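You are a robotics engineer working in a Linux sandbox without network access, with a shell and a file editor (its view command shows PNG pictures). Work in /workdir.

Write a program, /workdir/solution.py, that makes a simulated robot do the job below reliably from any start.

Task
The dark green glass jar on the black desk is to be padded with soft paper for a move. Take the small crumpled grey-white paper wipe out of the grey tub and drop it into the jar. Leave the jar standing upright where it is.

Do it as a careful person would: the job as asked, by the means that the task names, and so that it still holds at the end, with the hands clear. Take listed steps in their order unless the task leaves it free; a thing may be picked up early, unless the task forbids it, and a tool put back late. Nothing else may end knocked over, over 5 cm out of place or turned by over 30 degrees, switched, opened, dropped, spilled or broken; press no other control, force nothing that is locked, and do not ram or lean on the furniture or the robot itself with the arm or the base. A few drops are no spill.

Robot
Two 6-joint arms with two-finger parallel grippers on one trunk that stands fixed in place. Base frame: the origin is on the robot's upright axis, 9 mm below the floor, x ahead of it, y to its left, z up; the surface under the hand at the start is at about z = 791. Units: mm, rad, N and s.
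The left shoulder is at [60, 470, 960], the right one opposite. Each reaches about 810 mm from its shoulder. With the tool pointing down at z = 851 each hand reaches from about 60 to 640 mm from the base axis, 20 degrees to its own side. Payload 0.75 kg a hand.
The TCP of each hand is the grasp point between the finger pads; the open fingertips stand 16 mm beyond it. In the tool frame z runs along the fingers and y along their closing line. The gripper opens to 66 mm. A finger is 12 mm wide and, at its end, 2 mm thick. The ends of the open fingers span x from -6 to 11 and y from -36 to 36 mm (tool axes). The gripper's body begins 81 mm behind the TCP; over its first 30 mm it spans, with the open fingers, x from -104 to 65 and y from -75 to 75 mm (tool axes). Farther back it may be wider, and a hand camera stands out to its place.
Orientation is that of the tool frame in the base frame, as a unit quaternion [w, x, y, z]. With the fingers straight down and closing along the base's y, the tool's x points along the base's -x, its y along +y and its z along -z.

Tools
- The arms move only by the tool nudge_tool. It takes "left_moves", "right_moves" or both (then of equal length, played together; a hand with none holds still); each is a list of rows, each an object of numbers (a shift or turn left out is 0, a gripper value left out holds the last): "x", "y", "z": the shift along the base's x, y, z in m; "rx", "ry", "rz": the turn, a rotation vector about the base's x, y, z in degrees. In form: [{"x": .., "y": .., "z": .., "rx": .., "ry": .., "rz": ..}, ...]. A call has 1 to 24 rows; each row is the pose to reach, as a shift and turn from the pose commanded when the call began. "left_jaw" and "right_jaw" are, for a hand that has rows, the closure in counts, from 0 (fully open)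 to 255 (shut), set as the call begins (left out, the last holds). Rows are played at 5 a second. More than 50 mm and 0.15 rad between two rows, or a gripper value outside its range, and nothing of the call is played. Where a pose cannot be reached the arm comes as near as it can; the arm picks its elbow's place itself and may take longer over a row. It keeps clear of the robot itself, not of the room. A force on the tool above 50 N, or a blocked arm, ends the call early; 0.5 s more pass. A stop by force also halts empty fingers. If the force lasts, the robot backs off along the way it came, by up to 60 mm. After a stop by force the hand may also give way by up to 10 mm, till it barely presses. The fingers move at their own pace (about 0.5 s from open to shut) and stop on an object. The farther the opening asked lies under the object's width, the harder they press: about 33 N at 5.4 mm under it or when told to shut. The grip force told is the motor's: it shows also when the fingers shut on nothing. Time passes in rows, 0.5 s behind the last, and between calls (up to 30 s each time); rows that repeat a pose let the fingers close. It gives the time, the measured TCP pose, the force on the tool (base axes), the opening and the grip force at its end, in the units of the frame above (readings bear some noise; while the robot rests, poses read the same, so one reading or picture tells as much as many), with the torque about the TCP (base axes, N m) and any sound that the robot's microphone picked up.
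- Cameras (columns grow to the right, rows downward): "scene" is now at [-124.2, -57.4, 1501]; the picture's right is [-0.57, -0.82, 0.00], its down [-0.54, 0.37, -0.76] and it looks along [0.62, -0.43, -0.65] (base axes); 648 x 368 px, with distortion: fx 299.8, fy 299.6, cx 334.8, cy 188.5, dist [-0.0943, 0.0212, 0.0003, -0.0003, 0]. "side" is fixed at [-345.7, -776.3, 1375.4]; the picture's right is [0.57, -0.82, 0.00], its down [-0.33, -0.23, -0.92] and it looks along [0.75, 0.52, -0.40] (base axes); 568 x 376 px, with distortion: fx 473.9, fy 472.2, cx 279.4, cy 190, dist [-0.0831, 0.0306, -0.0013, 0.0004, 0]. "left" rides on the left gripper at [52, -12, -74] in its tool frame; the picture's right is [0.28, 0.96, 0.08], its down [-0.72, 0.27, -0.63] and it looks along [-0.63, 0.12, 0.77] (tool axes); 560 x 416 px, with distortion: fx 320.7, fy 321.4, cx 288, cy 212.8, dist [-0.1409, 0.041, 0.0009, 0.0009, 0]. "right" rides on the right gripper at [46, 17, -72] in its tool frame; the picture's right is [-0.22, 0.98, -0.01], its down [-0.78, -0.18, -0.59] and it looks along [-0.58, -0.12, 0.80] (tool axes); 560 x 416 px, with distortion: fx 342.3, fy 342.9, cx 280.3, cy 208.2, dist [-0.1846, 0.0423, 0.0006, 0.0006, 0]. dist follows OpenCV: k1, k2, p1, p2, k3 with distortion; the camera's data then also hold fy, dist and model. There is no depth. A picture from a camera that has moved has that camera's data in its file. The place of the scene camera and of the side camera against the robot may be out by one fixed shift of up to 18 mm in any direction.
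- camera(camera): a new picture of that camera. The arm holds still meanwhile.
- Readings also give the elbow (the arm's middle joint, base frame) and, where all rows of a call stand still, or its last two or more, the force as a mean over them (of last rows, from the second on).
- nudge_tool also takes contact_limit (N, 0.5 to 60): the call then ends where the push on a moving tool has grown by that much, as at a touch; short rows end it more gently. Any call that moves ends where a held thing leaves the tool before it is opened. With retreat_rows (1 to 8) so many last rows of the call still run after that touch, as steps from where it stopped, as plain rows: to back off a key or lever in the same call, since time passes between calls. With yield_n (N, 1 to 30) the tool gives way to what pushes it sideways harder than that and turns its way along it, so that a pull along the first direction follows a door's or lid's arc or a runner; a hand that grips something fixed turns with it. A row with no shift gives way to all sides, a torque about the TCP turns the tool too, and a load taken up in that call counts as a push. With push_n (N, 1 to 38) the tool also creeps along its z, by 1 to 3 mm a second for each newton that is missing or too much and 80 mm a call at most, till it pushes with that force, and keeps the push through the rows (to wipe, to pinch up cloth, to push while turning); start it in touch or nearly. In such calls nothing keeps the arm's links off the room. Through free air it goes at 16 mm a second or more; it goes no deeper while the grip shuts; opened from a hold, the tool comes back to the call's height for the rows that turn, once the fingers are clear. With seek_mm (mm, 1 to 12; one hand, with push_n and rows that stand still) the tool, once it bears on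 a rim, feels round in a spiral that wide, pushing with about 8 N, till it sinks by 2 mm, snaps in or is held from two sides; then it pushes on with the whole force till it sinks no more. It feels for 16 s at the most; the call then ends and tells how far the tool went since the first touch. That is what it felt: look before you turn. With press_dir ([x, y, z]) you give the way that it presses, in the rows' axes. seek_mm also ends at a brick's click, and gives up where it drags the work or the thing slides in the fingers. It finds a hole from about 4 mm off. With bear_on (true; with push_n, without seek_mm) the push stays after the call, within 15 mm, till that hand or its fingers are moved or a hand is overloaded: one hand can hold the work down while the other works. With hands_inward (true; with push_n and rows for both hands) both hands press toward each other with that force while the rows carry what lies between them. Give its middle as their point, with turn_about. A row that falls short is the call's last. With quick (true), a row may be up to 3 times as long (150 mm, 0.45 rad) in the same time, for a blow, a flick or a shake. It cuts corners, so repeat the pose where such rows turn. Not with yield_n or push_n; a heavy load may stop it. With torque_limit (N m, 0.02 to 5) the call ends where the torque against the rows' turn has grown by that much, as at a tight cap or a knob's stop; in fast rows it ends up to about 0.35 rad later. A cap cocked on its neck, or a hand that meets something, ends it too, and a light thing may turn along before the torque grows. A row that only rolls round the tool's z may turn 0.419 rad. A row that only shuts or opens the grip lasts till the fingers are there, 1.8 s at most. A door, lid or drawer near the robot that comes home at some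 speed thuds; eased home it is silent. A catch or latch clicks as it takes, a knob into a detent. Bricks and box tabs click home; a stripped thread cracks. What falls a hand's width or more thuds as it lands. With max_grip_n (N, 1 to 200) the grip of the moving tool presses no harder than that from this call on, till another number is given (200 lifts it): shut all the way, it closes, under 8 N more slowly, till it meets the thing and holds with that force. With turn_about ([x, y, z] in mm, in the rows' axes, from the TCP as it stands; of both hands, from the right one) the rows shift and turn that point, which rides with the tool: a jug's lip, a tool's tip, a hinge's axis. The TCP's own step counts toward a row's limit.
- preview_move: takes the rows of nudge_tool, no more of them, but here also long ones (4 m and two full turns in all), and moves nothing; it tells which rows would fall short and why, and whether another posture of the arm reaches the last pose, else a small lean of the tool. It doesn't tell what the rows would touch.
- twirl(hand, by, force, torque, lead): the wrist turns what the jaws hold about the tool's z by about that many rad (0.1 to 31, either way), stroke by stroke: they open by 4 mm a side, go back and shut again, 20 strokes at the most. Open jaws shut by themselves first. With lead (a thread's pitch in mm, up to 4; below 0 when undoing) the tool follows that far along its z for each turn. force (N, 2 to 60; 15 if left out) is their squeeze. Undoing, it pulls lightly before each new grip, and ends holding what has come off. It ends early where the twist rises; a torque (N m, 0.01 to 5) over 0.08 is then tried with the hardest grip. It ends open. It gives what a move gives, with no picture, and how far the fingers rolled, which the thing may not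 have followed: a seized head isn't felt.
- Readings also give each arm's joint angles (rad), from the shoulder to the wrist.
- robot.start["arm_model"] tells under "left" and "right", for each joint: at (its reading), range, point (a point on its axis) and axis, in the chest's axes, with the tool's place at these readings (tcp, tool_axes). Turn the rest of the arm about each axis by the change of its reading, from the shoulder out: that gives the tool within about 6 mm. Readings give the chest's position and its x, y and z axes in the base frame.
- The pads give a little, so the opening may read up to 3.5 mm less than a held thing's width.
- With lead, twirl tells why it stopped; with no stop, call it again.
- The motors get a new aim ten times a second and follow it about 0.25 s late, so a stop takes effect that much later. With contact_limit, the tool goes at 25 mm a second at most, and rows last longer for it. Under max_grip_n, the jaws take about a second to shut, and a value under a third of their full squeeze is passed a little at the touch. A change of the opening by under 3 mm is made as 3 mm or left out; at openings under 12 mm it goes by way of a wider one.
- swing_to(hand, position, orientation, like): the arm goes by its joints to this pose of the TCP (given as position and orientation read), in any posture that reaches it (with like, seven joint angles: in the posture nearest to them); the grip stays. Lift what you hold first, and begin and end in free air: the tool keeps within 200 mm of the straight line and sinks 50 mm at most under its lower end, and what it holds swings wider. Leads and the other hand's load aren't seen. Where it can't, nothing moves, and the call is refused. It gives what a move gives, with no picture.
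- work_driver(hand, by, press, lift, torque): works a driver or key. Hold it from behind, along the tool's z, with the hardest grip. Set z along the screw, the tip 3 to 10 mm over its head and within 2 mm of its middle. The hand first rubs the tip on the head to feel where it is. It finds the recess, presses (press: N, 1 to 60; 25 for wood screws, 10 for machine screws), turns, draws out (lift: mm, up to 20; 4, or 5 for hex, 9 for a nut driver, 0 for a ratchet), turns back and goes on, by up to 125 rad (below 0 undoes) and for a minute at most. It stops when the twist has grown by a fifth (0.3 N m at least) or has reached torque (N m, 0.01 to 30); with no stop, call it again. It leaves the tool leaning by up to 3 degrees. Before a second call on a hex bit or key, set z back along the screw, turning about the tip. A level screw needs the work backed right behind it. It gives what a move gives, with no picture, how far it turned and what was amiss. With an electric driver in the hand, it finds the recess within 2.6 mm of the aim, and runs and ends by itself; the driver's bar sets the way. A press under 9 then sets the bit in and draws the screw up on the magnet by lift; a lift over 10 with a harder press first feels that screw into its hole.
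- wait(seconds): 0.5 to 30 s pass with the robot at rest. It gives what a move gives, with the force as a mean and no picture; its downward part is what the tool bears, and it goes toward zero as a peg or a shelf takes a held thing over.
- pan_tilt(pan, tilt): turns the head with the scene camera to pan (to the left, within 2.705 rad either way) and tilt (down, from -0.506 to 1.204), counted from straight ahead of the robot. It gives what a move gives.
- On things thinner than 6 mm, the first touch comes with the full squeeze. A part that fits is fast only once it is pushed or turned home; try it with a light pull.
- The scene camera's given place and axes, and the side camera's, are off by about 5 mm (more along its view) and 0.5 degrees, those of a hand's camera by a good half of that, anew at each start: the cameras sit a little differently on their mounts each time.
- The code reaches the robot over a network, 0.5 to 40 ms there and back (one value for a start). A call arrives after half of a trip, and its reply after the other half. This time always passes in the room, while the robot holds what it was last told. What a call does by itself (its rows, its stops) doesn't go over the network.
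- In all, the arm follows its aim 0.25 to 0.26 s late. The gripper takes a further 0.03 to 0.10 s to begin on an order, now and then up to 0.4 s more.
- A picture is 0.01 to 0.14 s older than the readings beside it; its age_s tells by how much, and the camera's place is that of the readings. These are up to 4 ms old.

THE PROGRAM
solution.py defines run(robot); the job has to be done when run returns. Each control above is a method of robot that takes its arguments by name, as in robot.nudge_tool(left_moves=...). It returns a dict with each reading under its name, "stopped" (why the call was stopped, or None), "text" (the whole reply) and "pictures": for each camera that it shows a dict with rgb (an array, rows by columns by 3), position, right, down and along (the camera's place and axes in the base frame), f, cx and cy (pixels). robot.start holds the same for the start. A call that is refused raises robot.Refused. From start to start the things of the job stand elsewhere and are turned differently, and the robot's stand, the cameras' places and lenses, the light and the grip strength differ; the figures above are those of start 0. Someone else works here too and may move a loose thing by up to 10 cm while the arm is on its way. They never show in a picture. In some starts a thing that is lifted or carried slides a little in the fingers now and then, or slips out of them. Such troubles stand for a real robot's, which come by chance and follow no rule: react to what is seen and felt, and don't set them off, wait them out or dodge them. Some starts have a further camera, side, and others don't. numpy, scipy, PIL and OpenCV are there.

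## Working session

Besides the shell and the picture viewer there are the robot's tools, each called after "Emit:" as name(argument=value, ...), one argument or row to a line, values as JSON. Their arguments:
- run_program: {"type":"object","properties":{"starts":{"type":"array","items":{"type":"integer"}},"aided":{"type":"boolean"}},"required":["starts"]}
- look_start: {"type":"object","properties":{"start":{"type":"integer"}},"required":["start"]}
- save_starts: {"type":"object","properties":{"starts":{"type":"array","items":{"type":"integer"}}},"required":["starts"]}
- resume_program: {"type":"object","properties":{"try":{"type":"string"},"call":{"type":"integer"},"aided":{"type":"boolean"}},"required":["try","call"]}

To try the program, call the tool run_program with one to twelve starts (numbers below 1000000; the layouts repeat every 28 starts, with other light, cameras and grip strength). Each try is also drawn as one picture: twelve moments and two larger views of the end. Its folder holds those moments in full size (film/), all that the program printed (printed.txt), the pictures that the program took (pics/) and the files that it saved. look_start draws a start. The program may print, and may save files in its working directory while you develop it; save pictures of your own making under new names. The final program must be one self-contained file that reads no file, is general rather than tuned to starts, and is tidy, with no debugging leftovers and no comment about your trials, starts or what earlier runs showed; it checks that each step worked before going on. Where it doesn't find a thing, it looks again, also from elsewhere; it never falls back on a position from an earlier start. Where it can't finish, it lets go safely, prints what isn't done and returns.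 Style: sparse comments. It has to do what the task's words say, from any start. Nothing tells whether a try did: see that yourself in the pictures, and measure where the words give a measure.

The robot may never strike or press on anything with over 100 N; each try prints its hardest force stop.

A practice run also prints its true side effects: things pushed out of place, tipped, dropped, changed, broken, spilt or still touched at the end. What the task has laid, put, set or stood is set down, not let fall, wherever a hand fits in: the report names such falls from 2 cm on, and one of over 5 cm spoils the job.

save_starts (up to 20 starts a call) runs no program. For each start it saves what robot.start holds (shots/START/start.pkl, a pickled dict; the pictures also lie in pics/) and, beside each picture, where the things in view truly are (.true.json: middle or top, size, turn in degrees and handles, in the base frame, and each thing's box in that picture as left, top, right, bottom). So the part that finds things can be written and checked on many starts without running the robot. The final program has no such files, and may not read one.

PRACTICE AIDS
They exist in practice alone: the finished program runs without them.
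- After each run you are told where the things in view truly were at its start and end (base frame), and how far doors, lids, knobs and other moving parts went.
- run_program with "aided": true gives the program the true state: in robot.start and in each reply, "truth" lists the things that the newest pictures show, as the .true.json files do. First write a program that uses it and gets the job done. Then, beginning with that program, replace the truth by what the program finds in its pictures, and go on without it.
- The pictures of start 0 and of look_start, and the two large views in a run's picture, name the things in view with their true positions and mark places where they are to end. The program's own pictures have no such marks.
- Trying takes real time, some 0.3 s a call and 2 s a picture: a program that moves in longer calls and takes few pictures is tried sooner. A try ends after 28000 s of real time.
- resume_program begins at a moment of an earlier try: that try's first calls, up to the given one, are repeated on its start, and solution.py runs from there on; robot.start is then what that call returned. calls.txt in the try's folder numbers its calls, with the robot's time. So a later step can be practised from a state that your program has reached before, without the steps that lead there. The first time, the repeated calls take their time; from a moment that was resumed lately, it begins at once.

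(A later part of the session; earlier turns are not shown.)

Emit:
run_program(
  starts=[318,319,320,321,322,323,324,325,326],
)

```text
start 318: the program ran to its end; ended at 70 s after 65 calls; force stops 0; side effects: none; picture: runs/029_start318/film.png
truly, at the start (base frame, mm): crumpled wipe middle [435.0, -124.0, 708.0]; pen jar middle [635.0, 70.0, 748.0], turned -21.0 degrees; synthesizer high b key middle [437.0, 373.0, 789.0], turned to -0.0 degrees (shut 0.0, open 4.0); synthesizer high a sharp key middle [477.0, 384.0, 798.0], turned to -0.0 degrees (shut 0.0, open 4.0); set list middle [432.0, 197.0, 693.0], its own corners [[296.0, 287.0, 692.0], [307.0, 91.0, 694.0], [569.0, 106.0, 692.0], [558.0, 302.0, 692.0]], 100% lying open; synthesizer high a key middle [437.0, 396.0, 789.0], turned to -0.0 degrees (shut 0.0, open 4.0); synthesizer power switch middle [584.0, 373.0, 871.0], turned to -0.0 degrees (shut 0.0, open 50.0); synthesizer high g sharp key middle [477.0, 406.0, 798.0], turned to -0.0 degrees (shut 0.0, open 4.0); synthesizer volume knob middle [546.0, 400.0, 835.0], turned to 0.0 degrees (shut 0.0, open 270.0); synthesizer high g key middle [437.0, 418.0, 789.0], turned to -0.0 degrees (shut 0.0, open 4.0); synthesizer high f sharp key middle [478.0, 429.0, 798.0], turned to -0.0 degrees (shut 0.0, open 4.0); synthesizer tempo knob middle [595.0, 407.0, 874.0], turned to 0.0 degrees (shut 0.0, open 270.0); synthesizer high f key middle [437.0, 440.0, 789.0], turned to -0.0 degrees (shut 0.0, open 4.0); grey parts tub middle [414.0, -147.0, 739.0], turned -92.0 degrees; synthesizer high e key middle [438.0, 463.0, 789.0], turned to -0.0 degrees (shut 0.0, open 4.0); synthesizer release knob middle [546.0, 458.0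, 835.0], turned to 0.0 degrees (shut 0.0, open 270.0)
truly, at the end (base frame, mm): crumpled wipe middle [637.0, 78.0, 717.0]; pen jar middle [635.0, 70.0, 748.0], turned -21.0 degrees; coiled data cable middle [553.0, 29.0, 694.0]; set list middle [432.0, 197.0, 693.0], its own corners [[296.0, 287.0, 692.0], [307.0, 91.0, 694.0], [569.0, 106.0, 692.0], [558.0, 302.0, 692.0]], 100% lying open; drinking glass middle [668.0, 229.0, 754.0], turned -52.0 degrees; grey parts tub middle [414.0, -147.0, 739.0], turned -92.0 degrees; synthesizer power switch middle [584.0, 373.0, 871.0], turned to -0.0 degrees (shut 0.0, open 50.0); synthesizer high b key middle [437.0, 373.0, 789.0], turned to -0.0 degrees (shut 0.0, open 4.0); synthesizer high a sharp key middle [477.0, 384.0, 798.0], turned to -0.0 degrees (shut 0.0, open 4.0); travel flask middle [400.0, -830.0, 1029.0], turned -91.0 degrees; synthesizer high a key middle [437.0, 396.0, 789.0], turned to -0.0 degrees (shut 0.0, open 4.0); synthesizer high g sharp key middle [477.0, 406.0, 798.0], turned to -0.0 degrees (shut 0.0, open 4.0); synthesizer tempo knob middle [595.0, 407.0, 874.0], turned to 0.0 degrees (shut 0.0, open 270.0); synthesizer high g key middle [437.0, 418.0, 789.0], turned to -0.0 degrees (shut 0.0, open 4.0); synthesizer high f sharp key middle [478.0, 429.0, 798.0], turned to -0.0 degrees (shut 0.0, open 4.0); orange patch cable source plug middle [622.0, 404.0, 1034.0], turned -91.0 degrees
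truly, parts that move: synthesizer high b key turns from 0 (shut) to 4 (open) degrees: -0 at the start, -0 to -0 on the way, -0 at the end; synthesizer high a sharp key turns from 0 (shut) to 4 (open) degrees: -0 at the start, -0 to -0 on the way, -0 at the end; synthesizer high a key turns from 0 (shut) to 4 (open) degrees: -0 at the start, -0 to -0 on the way, -0 at the end; synthesizer power switch turns from 0 (shut) to 50 (open) degrees: -0 at the start, -0 to -0 on the way, -0 at the end; synthesizer high g sharp key turns from 0 (shut) to 4 (open) degrees: -0 at the start, -0 to -0 on the way, -0 at the end; synthesizer volume knob turns from 0 (shut) to 270 (open) degrees: 0 at the start, 0 to 0 on the way, 0 at the end; synthesizer high g key turns from 0 (shut) to 4 (open) degrees: -0 at the start, -0 to -0 on the way, -0 at the end; synthesizer high f sharp key turns from 0 (shut) to 4 (open) degrees: -0 at the start, -0 to -0 on the way, -0 at the end
The wipe is in the jar.

start 319: the program ran to its end; ended at 77 s after 71 calls; force stops 0; side effects: none; picture: runs/029_start319/film.png
truly, at the start (base frame, mm): crumpled wipe middle [426.0, -78.0, 706.0]; pen jar middle [629.0, 102.0, 748.0], turned 50.0 degrees; set list middle [432.0, 233.0, 693.0], its own corners [[299.0, 325.0, 693.0], [307.0, 131.0, 695.0], [565.0, 141.0, 693.0], [558.0, 335.0, 693.0]], 100% lying open; synthesizer high b key middle [440.0, 408.0, 788.0], turned to -0.0 degrees (shut 0.0, open 4.0); synthesizer high a sharp key middle [480.0, 417.0, 797.0], turned to -0.0 degrees (shut 0.0, open 4.0); synthesizer high a key middle [440.0, 430.0, 788.0], turned to -0.0 degrees (shut 0.0, open 4.0); grey parts tub middle [407.0, -104.0, 733.0], turned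 -92.0 degrees; coiled data cable middle [547.0, 65.0, 695.0]; synthesizer high g sharp key middle [480.0, 439.0, 797.0], turned to -0.0 degrees (shut 0.0, open 4.0); synthesizer high g key middle [441.0, 452.0, 788.0], turned to -0.0 degrees (shut 0.0, open 4.0); synthesizer volume knob middle [548.0, 432.0, 833.0], turned to 0.0 degrees (shut 0.0, open 270.0); orange patch cable source plug middle [623.0, 434.0, 1030.0], turned -92.0 degrees; synthesizer high f sharp key middle [481.0, 461.0, 797.0], turned to -0.0 degrees (shut 0.0, open 4.0); synthesizer high f key middle [442.0, 474.0, 788.0], turned to -0.0 degrees (shut 0.0, open 4.0); synthesizer tempo knob middle [597.0, 438.0, 873.0], turned to 0.0 degrees (shut 0.0, open 270.0); drinking glass middle [665.0, 229.0, 754.0], turned -107.0 degrees
truly, at the end (base frame, mm): crumpled wipe middle [623.0, 106.0, 714.0]; pen jar middle [629.0, 102.0, 748.0], turned 50.0 degrees; coiled data cable middle [547.0, 65.0, 695.0]; set list middle [432.0, 233.0, 693.0], its own corners [[299.0, 325.0, 693.0], [307.0, 131.0, 695.0], [565.0, 141.0, 693.0], [558.0, 335.0, 693.0]], 100% lying open; drinking glass middle [665.0, 229.0, 754.0], turned -107.0 degrees; travel flask middle [381.0, -780.0, 1025.0], turned -92.0 degrees; grey parts tub middle [406.0, -102.0, 733.0], turned -92.0 degrees; arm lamp arm middle [446.0, -622.0, 1347.0], turned to 0.0 degrees (shut 0.0, open 60.0); synthesizer high b key middle [440.0, 408.0, 788.0], turned to -0.0 degrees (shut 0.0, open 4.0); synthesizer high a sharp key middle [480.0, 417.0, 797.0], turned to -0.0 degrees (shut 0.0, open 4.0); synthesizer volume knob middle [548.0, 432.0, 833.0], turned to 0.0 degrees (shut 0.0, open 270.0); synthesizer tempo knob middle [597.0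, 438.0, 873.0], turned to 0.0 degrees (shut 0.0, open 270.0); synthesizer high a key middle [440.0, 430.0, 788.0], turned to -0.0 degrees (shut 0.0, open 4.0); synthesizer high g sharp key middle [480.0, 439.0, 797.0], turned to -0.0 degrees (shut 0.0, open 4.0); orange patch cable source plug middle [623.0, 434.0, 1030.0], turned -92.0 degrees; synthesizer high g key middle [441.0, 452.0, 788.0], turned to -0.0 degrees (shut 0.0, open 4.0)
truly, parts that move: synthesizer high b key turns from 0 (shut) to 4 (open) degrees: -0 at the start, -0 to -0 on the way, -0 at the end; synthesizer high a sharp key turns from 0 (shut) to 4 (open) degrees: -0 at the start, -0 to -0 on the way, -0 at the end; synthesizer high a key turns from 0 (shut) to 4 (open) degrees: -0 at the start, -0 to -0 on the way, -0 at the end; synthesizer high g sharp key turns from 0 (shut) to 4 (open) degrees: -0 at the start, -0 to -0 on the way, -0 at the end; synthesizer high g key turns from 0 (shut) to 4 (open) degrees: -0 at the start, -0 to -0 on the way, -0 at the end; synthesizer volume knob turns from 0 (shut) to 270 (open) degrees: 0 at the start, 0 to 0 on the way, 0 at the end; synthesizer high f sharp key turns from 0 (shut) to 4 (open) degrees: -0 at the start, -0 to -0 on the way, -0 at the end; synthesizer high f key turns from 0 (shut) to 4 (open) degrees: -0 at the start, -0 to -0 on the way, -0 at the end
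The wipe is in the jar.

start 320: the program ran to its end; ended at 65 s after 57 calls; force stops 0; side effects: none; picture: runs/029_start320/film.png
truly, at the start (base frame, mm): crumpled wipe middle [356.0, -122.0, 788.0]; pen jar middle [557.0, 161.0, 836.0], turned -26.0 degrees; grey parts tub middle [337.0, -150.0, 817.0], turned -91.0 degrees; set list middle [358.0, 231.0, 773.0], its own corners [[206.0, 333.0, 773.0], [218.0, 114.0, 775.0], [510.0, 130.0, 773.0], [498.0, 349.0, 773.0]], 100% lying open; coiled data cable middle [454.0, 43.0, 775.0]; computer mouse middle [297.0, -392.0, 794.0], turned -127.0 degrees; synthesizer high b key middle [362.0, 429.0, 881.0], turned to -0.0 degrees (shut 0.0, open 4.0); note block middle [491.0, -360.0, 814.0], turned -74.0 degrees; synthesizer high a sharp key middle [408.0, 441.0, 891.0], turned to -0.0 degrees (shut 0.0, open 4.0); synthesizer high a key middle [363.0, 454.0, 881.0], turned to -0.0 degrees (shut 0.0, open 4.0); synthesizer high g sharp key middle [408.0, 465.0, 891.0], turned to -0.0 degrees (shut 0.0, open 4.0)
truly, at the end (base frame, mm): crumpled wipe middle [553.0, 160.0, 799.0]; pen jar middle [557.0, 161.0, 836.0], turned -26.0 degrees; set list middle [358.0, 231.0, 773.0], its own corners [[206.0, 333.0, 773.0], [218.0, 114.0, 775.0], [510.0, 130.0, 773.0], [498.0, 349.0, 773.0]], 100% lying open; coiled data cable middle [454.0, 43.0, 775.0]; drinking glass middle [615.0, 278.0, 845.0], turned -71.0 degrees; synthesizer high b key middle [362.0, 429.0, 881.0], turned to -0.0 degrees (shut 0.0, open 4.0); synthesizer high a sharp key middle [408.0, 441.0, 891.0], turned to -0.0 degrees (shut 0.0, open 4.0); synthesizer volume knob middle [484.0, 458.0, 932.0],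 turned to 0.0 degrees (shut 0.0, open 270.0); synthesizer high a key middle [363.0, 454.0, 881.0], turned to -0.0 degrees (shut 0.0, open 4.0); synthesizer high g sharp key middle [408.0, 465.0, 891.0], turned to -0.0 degrees (shut 0.0, open 4.0); synthesizer tempo knob middle [540.0, 466.0, 976.0], turned to 0.0 degrees (shut 0.0, open 270.0); synthesizer high g key middle [363.0, 478.0, 881.0], turned to -0.0 degrees (shut 0.0, open 4.0); synthesizer high f sharp key middle [408.0, 490.0, 891.0], turned to -0.0 degrees (shut 0.0, open 4.0); modular synth power switch middle [630.0, 402.0, 1151.0], turned to -0.0 degrees (shut 0.0, open 50.0); computer mouse middle [297.0, -392.0, 794.0], turned -127.0 degrees; laptop middle [461.0, -611.0, 821.0], turned -121.0 degrees
truly, parts that move: synthesizer high b key turns from 0 (shut) to 4 (open) degrees: -0 at the start, -0 to -0 on the way, -0 at the end; synthesizer high a sharp key turns from 0 (shut) to 4 (open) degrees: -0 at the start, -0 to -0 on the way, -0 at the end; synthesizer high a key turns from 0 (shut) to 4 (open) degrees: -0 at the start, -0 to -0 on the way, -0 at the end; synthesizer high g sharp key turns from 0 (shut) to 4 (open) degrees: -0 at the start, -0 to -0 on the way, -0 at the end; synthesizer high g key turns from 0 (shut) to 4 (open) degrees: -0 at the start, -0 to -0 on the way, -0 at the end; synthesizer high f key turns from 0 (shut) to 4 (open) degrees: -0 at the start, -0 to -0 on the way, -0 at the end; synthesizer high e key turns from 0 (shut) to 4 (open) degrees: -0 at the start, -0 to -0 on the way, -0 at the end; synthesizer high f sharp key turns from 0 (shut) to 4 (open) degrees: -0 at the start, -0 to -0 on the way, -0 at the end
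The wipe is in the jar.

start 321: the program ran to its end; ended at 61 s after 60 calls; force stops 0; side effects: none; picture: runs/029_start321/film.png
truly, at the start (base frame, mm): crumpled wipe middle [648.0, 193.0, 810.0]; pen jar middle [623.0, 597.0, 859.0], turned 108.0 degrees; synthesizer high b key middle [294.0, 631.0, 906.0], turned to -0.0 degrees (shut 0.0, open 4.0); synthesizer high a key middle [278.0, 650.0, 906.0], turned to -0.0 degrees (shut 0.0, open 4.0); synthesizer high a sharp key middle [322.0, 669.0, 916.0], turned to -0.0 degrees (shut 0.0, open 4.0); set list middle [419.0, 471.0, 795.0], its own corners [[233.0, 452.0, 795.0], [385.0, 287.0, 797.0], [605.0, 491.0, 795.0], [453.0, 656.0, 795.0]], 100% lying open; synthesizer high g key middle [262.0, 670.0, 906.0], turned to -0.0 degrees (shut 0.0, open 4.0); synthesizer high g sharp key middle [306.0, 689.0, 916.0], turned to -0.0 degrees (shut 0.0, open 4.0); synthesizer high f key middle [246.0, 690.0, 906.0], turned to -0.0 degrees (shut 0.0, open 4.0); synthesizer high f sharp key middle [290.0, 709.0, 916.0], turned to -0.0 degrees (shut 0.0, open 4.0); synthesizer volume knob middle [371.0, 733.0, 958.0], turned to 0.0 degrees (shut 0.0, open 270.0); synthesizer high e key middle [230.0, 710.0, 906.0], turned to -0.0 degrees (shut 0.0, open 4.0); synthesizer high d key middle [214.0, 730.0, 906.0], turned to -0.0 degrees (shut 0.0, open 4.0); synthesizer tempo knob middle [410.0, 776.0, 1003.0], turned to 0.0 degrees (shut 0.0, open 270.0); synthesizer high d sharp key middle [258.0, 749.0, 916.0], turned to -0.0 degrees (shut 0.0, open 4.0); synthesizer release knob middle [329.0, 785.0, 958.0], turned to 0.0 degrees (shut 0.0, open 270.0)
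truly, at the end (base frame, mm): crumpled wipe middle [617.0, 605.0, 821.0]; pen jar middle [623.0, 597.0, 859.0], turned 108.0 degrees; set list middle [419.0, 471.0, 795.0], its own corners [[233.0, 452.0, 795.0], [385.0, 287.0, 797.0], [605.0, 491.0, 795.0], [453.0, 656.0, 795.0]], 100% lying open; coiled data cable middle [652.0, 453.0, 797.0]; synthesizer volume knob middle [371.0, 733.0, 958.0], turned to 0.0 degrees (shut 0.0, open 270.0); synthesizer high a sharp key middle [322.0, 669.0, 916.0], turned to -0.0 degrees (shut 0.0, open 4.0); synthesizer high b key middle [294.0, 631.0, 906.0], turned to -0.0 degrees (shut 0.0, open 4.0); synthesizer tempo knob middle [410.0, 776.0, 1003.0], turned to 0.0 degrees (shut 0.0, open 270.0); synthesizer high g sharp key middle [306.0, 689.0, 916.0], turned to -0.0 degrees (shut 0.0, open 4.0); synthesizer high a key middle [278.0, 650.0, 906.0], turned to -0.0 degrees (shut 0.0, open 4.0); drinking glass middle [663.0, 729.0, 862.0], turned -15.0 degrees; synthesizer high f sharp key middle [290.0, 709.0, 916.0], turned to -0.0 degrees (shut 0.0, open 4.0); synthesizer high g key middle [262.0, 670.0, 906.0], turned to -0.0 degrees (shut 0.0, open 4.0); orange patch cable source plug middle [436.0, 792.0, 1185.0], turned -51.0 degrees; synthesizer spread knob middle [378.0, 815.0, 1003.0], turned to 270.0 degrees (shut 0.0, open 270.0); synthesizer release knob middle [329.0, 785.0, 958.0], turned to 0.0 degrees (shut 0.0, open 270.0)
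truly, parts that move: synthesizer high b key turns from 0 (shut) to 4 (open) degrees: -0 at the start, -0 to -0 on the way, -0 at the end; synthesizer high a key turns from 0 (shut) to 4 (open) degrees: -0 at the start, -0 to -0 on the way, -0 at the end; synthesizer high a sharp key turns from 0 (shut) to 4 (open) degrees: -0 at the start, -0 to -0 on the way, -0 at the end; synthesizer high g key turns from 0 (shut) to 4 (open) degrees: -0 at the start, -0 to -0 on the way, -0 at the end; synthesizer high g sharp key turns from 0 (shut) to 4 (open) degrees: -0 at the start, -0 to -0 on the way, -0 at the end; synthesizer high f key turns from 0 (shut) to 4 (open) degrees: -0 at the start, -0 to -0 on the way, -0 at the end; synthesizer high f sharp key turns from 0 (shut) to 4 (open) degrees: -0 at the start, -0 to -0 on the way, -0 at the end; synthesizer volume knob turns from 0 (shut) to 270 (open) degrees: 0 at the start, 0 to 0 on the way, 0 at the end
The wipe is in the jar.

start 322: the program ran to its end; ended at 63 s after 59 calls; force stops 0; side effects: none; picture: runs/029_start322/film.png
truly, at the start (base frame, mm): crumpled wipe middle [387.0, 16.0, 709.0]; pen jar middle [563.0, 302.0, 752.0], turned 36.0 degrees; orange patch cable source plug middle [509.0, 564.0, 1040.0], turned -83.0 degrees; synthesizer power switch middle [475.0, 527.0, 877.0], turned to -0.0 degrees (shut 0.0, open 50.0); modular synth pan knob middle [648.0, 513.0, 1033.0], turned to 135.0 degrees (shut 0.0, open 270.0); synthesizer tempo knob middle [482.0, 563.0, 880.0], turned to 0.0 degrees (shut 0.0, open 270.0); green patch cable middle [545.0, 609.0, 1082.0]; synthesizer volume knob middle [433.0, 550.0, 840.0], turned to 0.0 degrees (shut 0.0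, open 270.0); modular synth step two knob middle [640.0, 579.0, 1033.0], turned to 135.0 degrees (shut 0.0, open 270.0); modular synth volume knob middle [673.0, 542.0, 1033.0], turned to 0.0 degrees (shut 0.0, open 270.0); synthesizer spread knob middle [477.0, 608.0, 880.0], turned to 270.0 degrees (shut 0.0, open 270.0); synthesizer high a sharp key middle [366.0, 525.0, 803.0], turned to -0.0 degrees (shut 0.0, open 4.0); blue patch cable free plug middle [583.0, 642.0, 1040.0], turned -83.0 degrees; synthesizer high g sharp key middle [364.0, 547.0, 803.0], turned to -0.0 degrees (shut 0.0, open 4.0); synthesizer release knob middle [426.0, 608.0, 840.0], turned to 0.0 degrees (shut 0.0, open 270.0); synthesizer high b key middle [327.0, 509.0, 794.0], turned to -0.0 degrees (shut 0.0, open 4.0)
truly, at the end (base frame, mm): crumpled wipe middle [553.0, 298.0, 714.0]; pen jar middle [563.0, 302.0, 752.0], turned 36.0 degrees; set list middle [346.0, 332.0, 696.0], its own corners [[198.0, 404.0, 696.0], [235.0, 210.0, 698.0], [495.0, 259.0, 696.0], [458.0, 454.0, 696.0]], 100% lying open; coiled data cable middle [488.0, 179.0, 698.0]; synthesizer high a sharp key middle [366.0, 525.0, 803.0], turned to -0.0 degrees (shut 0.0, open 4.0); synthesizer volume knob middle [433.0, 550.0, 840.0], turned to 0.0 degrees (shut 0.0, open 270.0); synthesizer high b key middle [327.0, 509.0, 794.0], turned to -0.0 degrees (shut 0.0, open 4.0); travel flask middle [448.0, -700.0, 1036.0], turned -83.0 degrees; synthesizer tempo knob middle [482.0, 563.0, 880.0], turned to 0.0 degrees (shut 0.0, open 270.0); drinking glass middle [619.0, 419.0, 762.0], turned -113.0 degrees; synthesizer high g sharp key middle [364.0, 547.0, 803.0], turned to -0.0 degrees (shut 0.0, open 4.0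); synthesizer high a key middle [325.0, 531.0, 794.0], turned to -0.0 degrees (shut 0.0, open 4.0); orange patch cable source plug middle [509.0, 564.0, 1040.0], turned -83.0 degrees; synthesizer high f sharp key middle [361.0, 570.0, 803.0], turned to -0.0 degrees (shut 0.0, open 4.0); synthesizer high g key middle [322.0, 554.0, 794.0], turned to -0.0 degrees (shut 0.0, open 4.0); synthesizer spread knob middle [477.0, 608.0, 880.0], turned to 270.0 degrees (shut 0.0, open 270.0)
truly, parts that move: synthesizer power switch turns from 0 (shut) to 50 (open) degrees: -0 at the start, -0 to -0 on the way, -0 at the end; modular synth pan knob turns from 0 (shut) to 270 (open) degrees: 135 at the start, 135 to 135 on the way, 135 at the end; synthesizer tempo knob turns from 0 (shut) to 270 (open) degrees: 0 at the start, 0 to 0 on the way, 0 at the end; synthesizer volume knob turns from 0 (shut) to 270 (open) degrees: 0 at the start, 0 to 0 on the way, 0 at the end; modular synth step two knob turns from 0 (shut) to 270 (open) degrees: 135 at the start, 135 to 135 on the way, 135 at the end; modular synth volume knob turns from 0 (shut) to 270 (open) degrees: 0 at the start, 0 to 0 on the way, 0 at the end; synthesizer spread knob turns from 0 (shut) to 270 (open) degrees: 270 at the start, 270 to 270 on the way, 270 at the end; synthesizer high a sharp key turns from 0 (shut) to 4 (open) degrees: -0 at the start, -0 to -0 on the way, -0 at the end
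The wipe is in the jar.

start 323: the program ran to its end; ended at 72 s after 64 calls; force stops 0; side effects: none; picture: runs/029_start323/film.png
truly, at the start (base frame, mm): crumpled wipe middle [564.0, 38.0, 790.0]; pen jar middle [767.0, 273.0, 838.0], turned -170.0 degrees; set list middle [527.0, 391.0, 775.0], its own corners [[364.0, 476.0, 774.0], [400.0, 258.0, 777.0], [691.0, 306.0, 775.0], [655.0, 524.0, 775.0]], 100% lying open; grey parts tub middle [547.0, 7.0, 820.0], turned -85.0 degrees; synthesizer high b key middle [511.0, 589.0, 884.0], turned to -0.0 degrees (shut 0.0, open 4.0)
truly, at the end (base frame, mm): crumpled wipe middle [758.0, 263.0, 799.0]; pen jar middle [767.0, 273.0, 838.0], turned -170.0 degrees; coiled data cable middle [680.0, 217.0, 777.0]; set list middle [527.0, 391.0, 775.0], its own corners [[364.0, 476.0, 774.0], [400.0, 258.0, 777.0], [691.0, 306.0, 775.0], [655.0, 524.0, 775.0]], 100% lying open; memory stick middle [703.0, 74.0, 779.0], turned -2.0 degrees; drinking glass middle [829.0, 436.0, 840.0], turned -43.0 degrees; grey parts tub middle [548.0, 7.0, 820.0], turned -85.0 degrees; synthesizer high a sharp key middle [555.0, 606.0, 894.0], turned to -0.0 degrees (shut 0.0, open 4.0); synthesizer high b key middle [511.0, 589.0, 884.0], turned to -0.0 degrees (shut 0.0, open 4.0); synthesizer volume knob middle [630.0, 632.0, 935.0], turned to 0.0 degrees (shut 0.0, open 270.0); book middle [341.0, -428.0, 741.0], turned 4.0 degrees; modular synth power switch middle [782.0, 591.0, 1155.0], turned to -0.0 degrees (shut 0.0, open 50.0); synthesizer tempo knob middle [685.0, 645.0, 979.0], turned to 0.0 degrees (shut 0.0, open 270.0); synthesizer high a key middle [509.0, 614.0, 884.0], turned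 to -0.0 degrees (shut 0.0, open 4.0); synthesizer high g sharp key middle [553.0, 631.0, 894.0], turned to -0.0 degrees (shut 0.0, open 4.0); orange patch cable source plug middle [715.0, 645.0, 1158.0], turned -85.0 degrees
truly, parts that move: synthesizer high b key turns from 0 (shut) to 4 (open) degrees: -0 at the start, -0 to -0 on the way, -0 at the end; synthesizer high a key turns from 0 (shut) to 4 (open) degrees: -0 at the start, -0 to -0 on the way, -0 at the end; synthesizer high g key turns from 0 (shut) to 4 (open) degrees: -0 at the start, -0 to -0 on the way, -0 at the end; synthesizer high f key turns from 0 (shut) to 4 (open) degrees: -0 at the start, -0 to -0 on the way, -0 at the end; synthesizer high a sharp key turns from 0 (shut) to 4 (open) degrees: -0 at the start, -0 to -0 on the way, -0 at the end; synthesizer high e key turns from 0 (shut) to 4 (open) degrees: -0 at the start, -0 to -0 on the way, -0 at the end; synthesizer high g sharp key turns from 0 (shut) to 4 (open) degrees: -0 at the start, -0 to -0 on the way, -0 at the end; synthesizer high d key turns from 0 (shut) to 4 (open) degrees: -0 at the start, -0 to -0 on the way, -0 at the end
The wipe is in the jar.

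start 324: the program ran to its end; ended at 65 s after 56 calls; force stops 0; side effects: none; picture: runs/029_start324/film.png
truly, at the start (base frame, mm): crumpled wipe middle [589.0, -4.0, 793.0]; pen jar middle [777.0, 317.0, 841.0], turned -13.0 degrees; grey parts tub middle [572.0, -35.0, 824.0], turned -85.0 degrees; set list middle [554.0, 350.0, 779.0], its own corners [[391.0, 435.0, 778.0], [425.0, 217.0, 780.0], [716.0, 264.0, 778.0], [682.0, 482.0, 778.0]], 100% lying open
truly, at the end (base frame, mm): crumpled wipe middle [787.0, 326.0, 805.0]; pen jar middle [777.0, 317.0, 841.0], turned -13.0 degrees; set list middle [554.0, 350.0, 779.0], its own corners [[391.0, 435.0, 778.0], [425.0, 217.0, 780.0], [716.0, 264.0, 778.0], [682.0, 482.0, 778.0]], 100% lying open; coiled data cable middle [706.0, 175.0, 780.0]; drinking glass middle [823.0, 406.0, 847.0], turned -41.0 degrees; synthesizer high a sharp key middle [582.0, 564.0, 897.0], turned to -0.0 degrees (shut 0.0, open 4.0); synthesizer high b key middle [538.0, 548.0, 887.0], turned to -0.0 degrees (shut 0.0, open 4.0); synthesizer volume knob middle [657.0, 590.0, 938.0], turned to 0.0 degrees (shut 0.0, open 270.0); synthesizer tempo knob middle [712.0, 603.0, 983.0], turned to 0.0 degrees (shut 0.0, open 270.0); synthesizer high g sharp key middle [580.0, 589.0, 897.0], turned to -0.0 degrees (shut 0.0, open 4.0); synthesizer high a key middle [536.0, 573.0, 887.0], turned to -0.0 degrees (shut 0.0, open 4.0); modular synth power switch middle [809.0, 549.0, 1159.0], turned to -0.0 degrees (shut 0.0, open 50.0); synthesizer high g key middle [534.0, 598.0, 887.0], turned to -0.0 degrees (shut 0.0, open 4.0); synthesizer high f sharp key middle [578.0, 614.0, 897.0], turned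 to -0.0 degrees (shut 0.0, open 4.0); orange patch cable source plug middle [742.0, 603.0, 1162.0], turned -85.0 degrees; synthesizer spread knob middle [708.0, 653.0, 983.0], turned to 270.0 degrees (shut 0.0, open 270.0)
truly, parts that move: synthesizer high b key turns from 0 (shut) to 4 (open) degrees: -0 at the start, -0 to -0 on the way, -0 at the end; synthesizer high a key turns from 0 (shut) to 4 (open) degrees: -0 at the start, -0 to -0 on the way, -0 at the end; synthesizer high g key turns from 0 (shut) to 4 (open) degrees: -0 at the start, -0 to -0 on the way, -0 at the end; synthesizer high f key turns from 0 (shut) to 4 (open) degrees: -0 at the start, -0 to -0 on the way, -0 at the end; synthesizer high e key turns from 0 (shut) to 4 (open) degrees: -0 at the start, -0 to -0 on the way, -0 at the end; synthesizer high d key turns from 0 (shut) to 4 (open) degrees: -0 at the start, -0 to -0 on the way, -0 at the end; synthesizer high a sharp key turns from 0 (shut) to 4 (open) degrees: -0 at the start, -0 to -0 on the way, -0 at the end; synthesizer high g sharp key turns from 0 (shut) to 4 (open) degrees: -0 at the start, -0 to -0 on the way, -0 at the end
The wipe is in the jar.

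start 325: the program ran to its end; ended at 63 s after 57 calls; force stops 0; side effects: none; picture: runs/029_start325/film.png
truly, at the start (base frame, mm): crumpled wipe middle [435.0, 340.0, 701.0]; pen jar middle [450.0, 759.0, 744.0], turned 79.0 degrees; modular synth power switch middle [277.0, 840.0, 1023.0], turned to -0.0 degrees (shut 0.0, open 50.0); coiled data cable middle [415.0, 528.0, 690.0]; set list middle [214.0, 562.0, 689.0], its own corners [[55.0, 529.0, 688.0], [201.0, 400.0, 690.0], [373.0, 594.0, 689.0], [228.0, 723.0, 689.0]], 100% lying open; grey parts tub middle [441.0, 311.0, 727.0], turned -46.0 degrees; synthesizer high b key middle [93.0, 688.0, 784.0], turned to -0.0 degrees (shut 0.0, open 4.0); synthesizer high a sharp key middle [114.0, 724.0, 793.0], turned to -0.0 degrees (shut 0.0, open 4.0); synthesizer volume knob middle [151.0, 783.0, 829.0], turned to 0.0 degrees (shut 0.0, open 270.0); modular synth pan knob middle [340.0, 883.0, 1019.0], turned to 135.0 degrees (shut 0.0, open 270.0); synthesizer tempo knob middle [181.0, 823.0, 869.0], turned to 0.0 degrees (shut 0.0, open 270.0); drinking glass middle [350.0, 762.0, 749.0], turned -42.0 degrees; synthesizer high a key middle [78.0, 704.0, 784.0], turned to -0.0 degrees (shut 0.0, open 4.0); synthesizer high g sharp key middle [98.0, 740.0, 793.0], turned to -0.0 degrees (shut 0.0, open 4.0); computer mouse middle [591.0, 106.0, 705.0], turned 10.0 degrees; book middle [527.0, -105.0, 661.0], turned 46.0 degrees
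truly, at the end (base frame, mm): crumpled wipe middle [452.0, 756.0, 712.0]; pen jar middle [450.0, 759.0, 744.0], turned 79.0 degrees; drinking glass middle [350.0, 762.0, 749.0], turned -42.0 degrees; modular synth power switch middle [277.0, 840.0, 1023.0], turned to -0.0 degrees (shut 0.0, open 50.0); synthesizer volume knob middle [151.0, 783.0, 829.0], turned to 0.0 degrees (shut 0.0, open 270.0); modular synth pan knob middle [340.0, 883.0, 1019.0], turned to 135.0 degrees (shut 0.0, open 270.0); coiled data cable middle [415.0, 528.0, 690.0]; synthesizer high a sharp key middle [114.0, 724.0, 793.0], turned to -0.0 degrees (shut 0.0, open 4.0); set list middle [214.0, 562.0, 689.0], its own corners [[55.0, 529.0, 688.0], [201.0, 400.0, 690.0], [373.0, 594.0, 689.0], [228.0, 723.0, 689.0]], 100% lying open; modular synth volume knob middle [342.0, 921.0, 1019.0], turned to 0.0 degrees (shut 0.0, open 270.0); synthesizer high g sharp key middle [98.0, 740.0, 793.0], turned to -0.0 degrees (shut 0.0, open 4.0); synthesizer high b key middle [93.0, 688.0, 784.0], turned to -0.0 degrees (shut 0.0, open 4.0); modular synth step two knob middle [294.0, 930.0, 1019.0], turned to 135.0 degrees (shut 0.0, open 270.0); synthesizer release knob middle [110.0, 824.0, 829.0], turned to 0.0 degrees (shut 0.0, open 270.0); synthesizer high a key middle [78.0, 704.0, 784.0], turned to -0.0 degrees (shut 0.0, open 4.0); synthesizer high f sharp key middle [83.0, 755.0, 793.0], turned to -0.0 degrees (shut 0.0, open 4.0)
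truly, parts that move: modular synth power switch turns from 0 (shut) to 50 (open) degrees: -0 at the start, -0 to -0 on the way, -0 at the end; synthesizer high b key turns from 0 (shut) to 4 (open) degrees: -0 at the start, -0 to -0 on the way, -0 at the end; synthesizer high a sharp key turns from 0 (shut) to 4 (open) degrees: -0 at the start, -0 to -0 on the way, -0 at the end; synthesizer volume knob turns from 0 (shut) to 270 (open) degrees: 0 at the start, 0 to 0 on the way, 0 at the end; modular synth pan knob turns from 0 (shut) to 270 (open) degrees: 135 at the start, 135 to 135 on the way, 135 at the end; synthesizer tempo knob turns from 0 (shut) to 270 (open) degrees: 0 at the start, 0 to 0 on the way, 0 at the end; synthesizer high a key turns from 0 (shut) to 4 (open) degrees: -0 at the start, -0 to -0 on the way, -0 at the end; synthesizer high g sharp key turns from 0 (shut) to 4 (open) degrees: -0 at the start, -0 to -0 on the way, -0 at the end
The wipe is in the jar.

start 326: the program ran to its end; ended at 153 s after 128 calls; force stops 0; side effects: none; picture: runs/029_start326/film.png
truly, at the start (base frame, mm): crumpled wipe middle [393.0, -166.0, 720.0]; pen jar middle [631.0, 110.0, 761.0], turned -26.0 degrees; grey parts tub middle [373.0, -188.0, 751.0], turned -97.0 degrees; synthesizer high b key middle [453.0, 335.0, 803.0], turned to -0.0 degrees (shut 0.0, open 4.0); synthesizer high a key middle [456.0, 357.0, 803.0], turned to -0.0 degrees (shut 0.0, open 4.0); synthesizer high a sharp key middle [495.0, 341.0, 812.0], turned to -0.0 degrees (shut 0.0, open 4.0); set list middle [430.0, 156.0, 705.0], its own corners [[302.0, 263.0, 704.0], [292.0, 63.0, 706.0], [558.0, 50.0, 705.0], [568.0, 250.0, 705.0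]], 100% lying open; synthesizer high g key middle [458.0, 380.0, 803.0], turned to -0.0 degrees (shut 0.0, open 4.0); synthesizer high g sharp key middle [498.0, 364.0, 812.0], turned to -0.0 degrees (shut 0.0, open 4.0); synthesizer power switch middle [602.0, 318.0, 886.0], turned to -0.0 degrees (shut 0.0, open 50.0); synthesizer volume knob middle [566.0, 350.0, 849.0], turned to 0.0 degrees (shut 0.0, open 270.0); computer mouse middle [323.0, -411.0, 723.0], turned -38.0 degrees; orange patch cable source plug middle [644.0, 346.0, 1051.0], turned -97.0 degrees; synthesizer high f key middle [461.0, 402.0, 803.0], turned to -0.0 degrees (shut 0.0, open 4.0); synthesizer high f sharp key middle [500.0, 386.0, 812.0], turned to -0.0 degrees (shut 0.0, open 4.0); synthesizer tempo knob middle [617.0, 352.0, 890.0], turned to 0.0 degrees (shut 0.0, open 270.0)
truly, at the end (base frame, mm): crumpled wipe middle [626.0, 120.0, 723.0]; pen jar middle [631.0, 110.0, 761.0], turned -26.0 degrees; set list middle [430.0, 156.0, 705.0], its own corners [[302.0, 263.0, 704.0], [292.0, 63.0, 706.0], [558.0, 50.0, 705.0], [568.0, 250.0, 705.0]], 100% lying open; synthesizer high a sharp key middle [495.0, 341.0, 812.0], turned to -0.0 degrees (shut 0.0, open 4.0); synthesizer high b key middle [453.0, 335.0, 803.0], turned to -0.0 degrees (shut 0.0, open 4.0); synthesizer volume knob middle [566.0, 350.0, 849.0], turned to 0.0 degrees (shut 0.0, open 270.0); synthesizer tempo knob middle [617.0, 352.0, 890.0], turned to 0.0 degrees (shut 0.0, open 270.0); synthesizer high g sharp key middle [498.0, 364.0, 812.0], turned to -0.0 degrees (shut 0.0, open 4.0); synthesizer high a key middle [456.0, 357.0, 803.0], turned to -0.0 degrees (shut 0.0, open 4.0); coiled data cable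 middle [533.0, -26.0, 706.0]; synthesizer high f sharp key middle [500.0, 386.0, 812.0], turned to -0.0 degrees (shut 0.0, open 4.0); synthesizer high g key middle [458.0, 380.0, 803.0], turned to -0.0 degrees (shut 0.0, open 4.0); orange patch cable source plug middle [644.0, 346.0, 1051.0], turned -97.0 degrees; synthesizer spread knob middle [623.0, 396.0, 890.0], turned to 270.0 degrees (shut 0.0, open 270.0); drinking glass middle [739.0, 165.0, 766.0], turned -120.0 degrees; synthesizer release knob middle [573.0, 409.0, 849.0], turned to 0.0 degrees (shut 0.0, open 270.0)
truly, parts that move: synthesizer high b key turns from 0 (shut) to 4 (open) degrees: -0 at the start, -0 to -0 on the way, -0 at the end; synthesizer high a key turns from 0 (shut) to 4 (open) degrees: -0 at the start, -0 to -0 on the way, -0 at the end; synthesizer high a sharp key turns from 0 (shut) to 4 (open) degrees: -0 at the start, -0 to -0 on the way, -0 at the end; synthesizer high g key turns from 0 (shut) to 4 (open) degrees: -0 at the start, -0 to -0 on the way, -0 at the end; synthesizer high g sharp key turns from 0 (shut) to 4 (open) degrees: -0 at the start, -0 to -0 on the way, -0 at the end; synthesizer power switch turns from 0 (shut) to 50 (open) degrees: -0 at the start, -0 to -0 on the way, -0 at the end; synthesizer volume knob turns from 0 (shut) to 270 (open) degrees: 0 at the start, 0 to 0 on the way, 0 at the end; synthesizer high f key turns from 0 (shut) to 4 (open) degrees: -0 at the start, -0 to -0 on the way, -0 at the end
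The wipe is in the jar.
```

View /workdir/runs/029_start326/film.png

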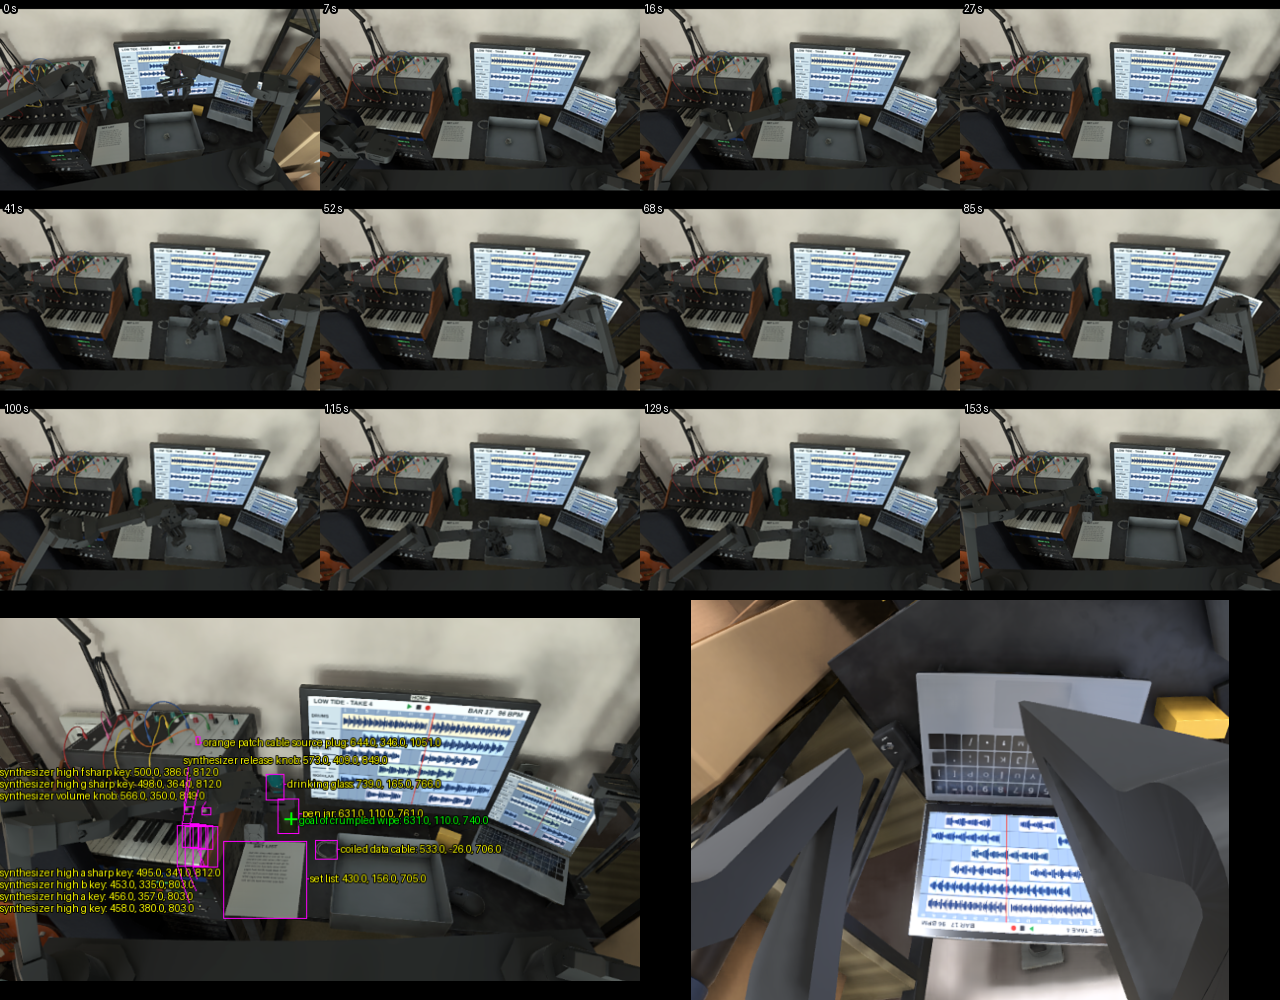

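```bash
cd /workdir && ls runs/029_start326/pics | grep png | tr '\n' ' '; cat runs/029_start326/printed.txt; grep -v "nudge_tool$" runs/029_start326/calls.txt | tr '\n' ';'
```

```text
000_left.png 000_right.png 000_scene.png 000_side.png 002_scene.png 006_scene.png 009_left.png 011_left.png 012_scene.png 014_left.png 018_scene.png 020_scene.png 023_right.png 024_scene.png 026_right.png 028_right.png 031_right.png 033_right.png 035_right.png 065_right.png 070_right.png 080_scene.png 082_scene.png 085_left.png 087_left.png 088_scene.png 090_left.png 093_left.png 096_left.png 098_left.png 121_left.png 125_left.png 128_left.png 130_left.png 132_left.png 134_left.png 136_left.png 138_left.png 140_left.png 144_left.png The wipe is in the jar.
1 1.2 s pan_tilt;2 1.3 s camera;5 6.9 s camera;7 14.7 s camera;9 16.1 s camera;10 16.2 s camera;12 17.6 s camera;15 23.2 s camera;17 27.0 s camera;19 33.6 s camera;20 33.7 s camera;22 35.1 s camera;24 36.4 s camera;26 41.0 s camera;28 42.8 s camera;30 44.2 s camera;56 64.0 s camera;60 69.6 s camera;68 89.1 s camera;70 92.3 s camera;72 100.4 s camera;74 101.7 s camera;75 101.8 s camera;77 103.4 s camera;79 109.2 s camera;82 112.5 s camera;84 113.7 s camera;104 129.1 s camera;108 133.2 s camera;110 137.7 s camera;112 139.1 s camera;114 140.5 s camera;116 141.8 s camera;118 142.8 s camera;120 143.6 s camera;122 144.6 s camera;125 147.8 s camera;
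```

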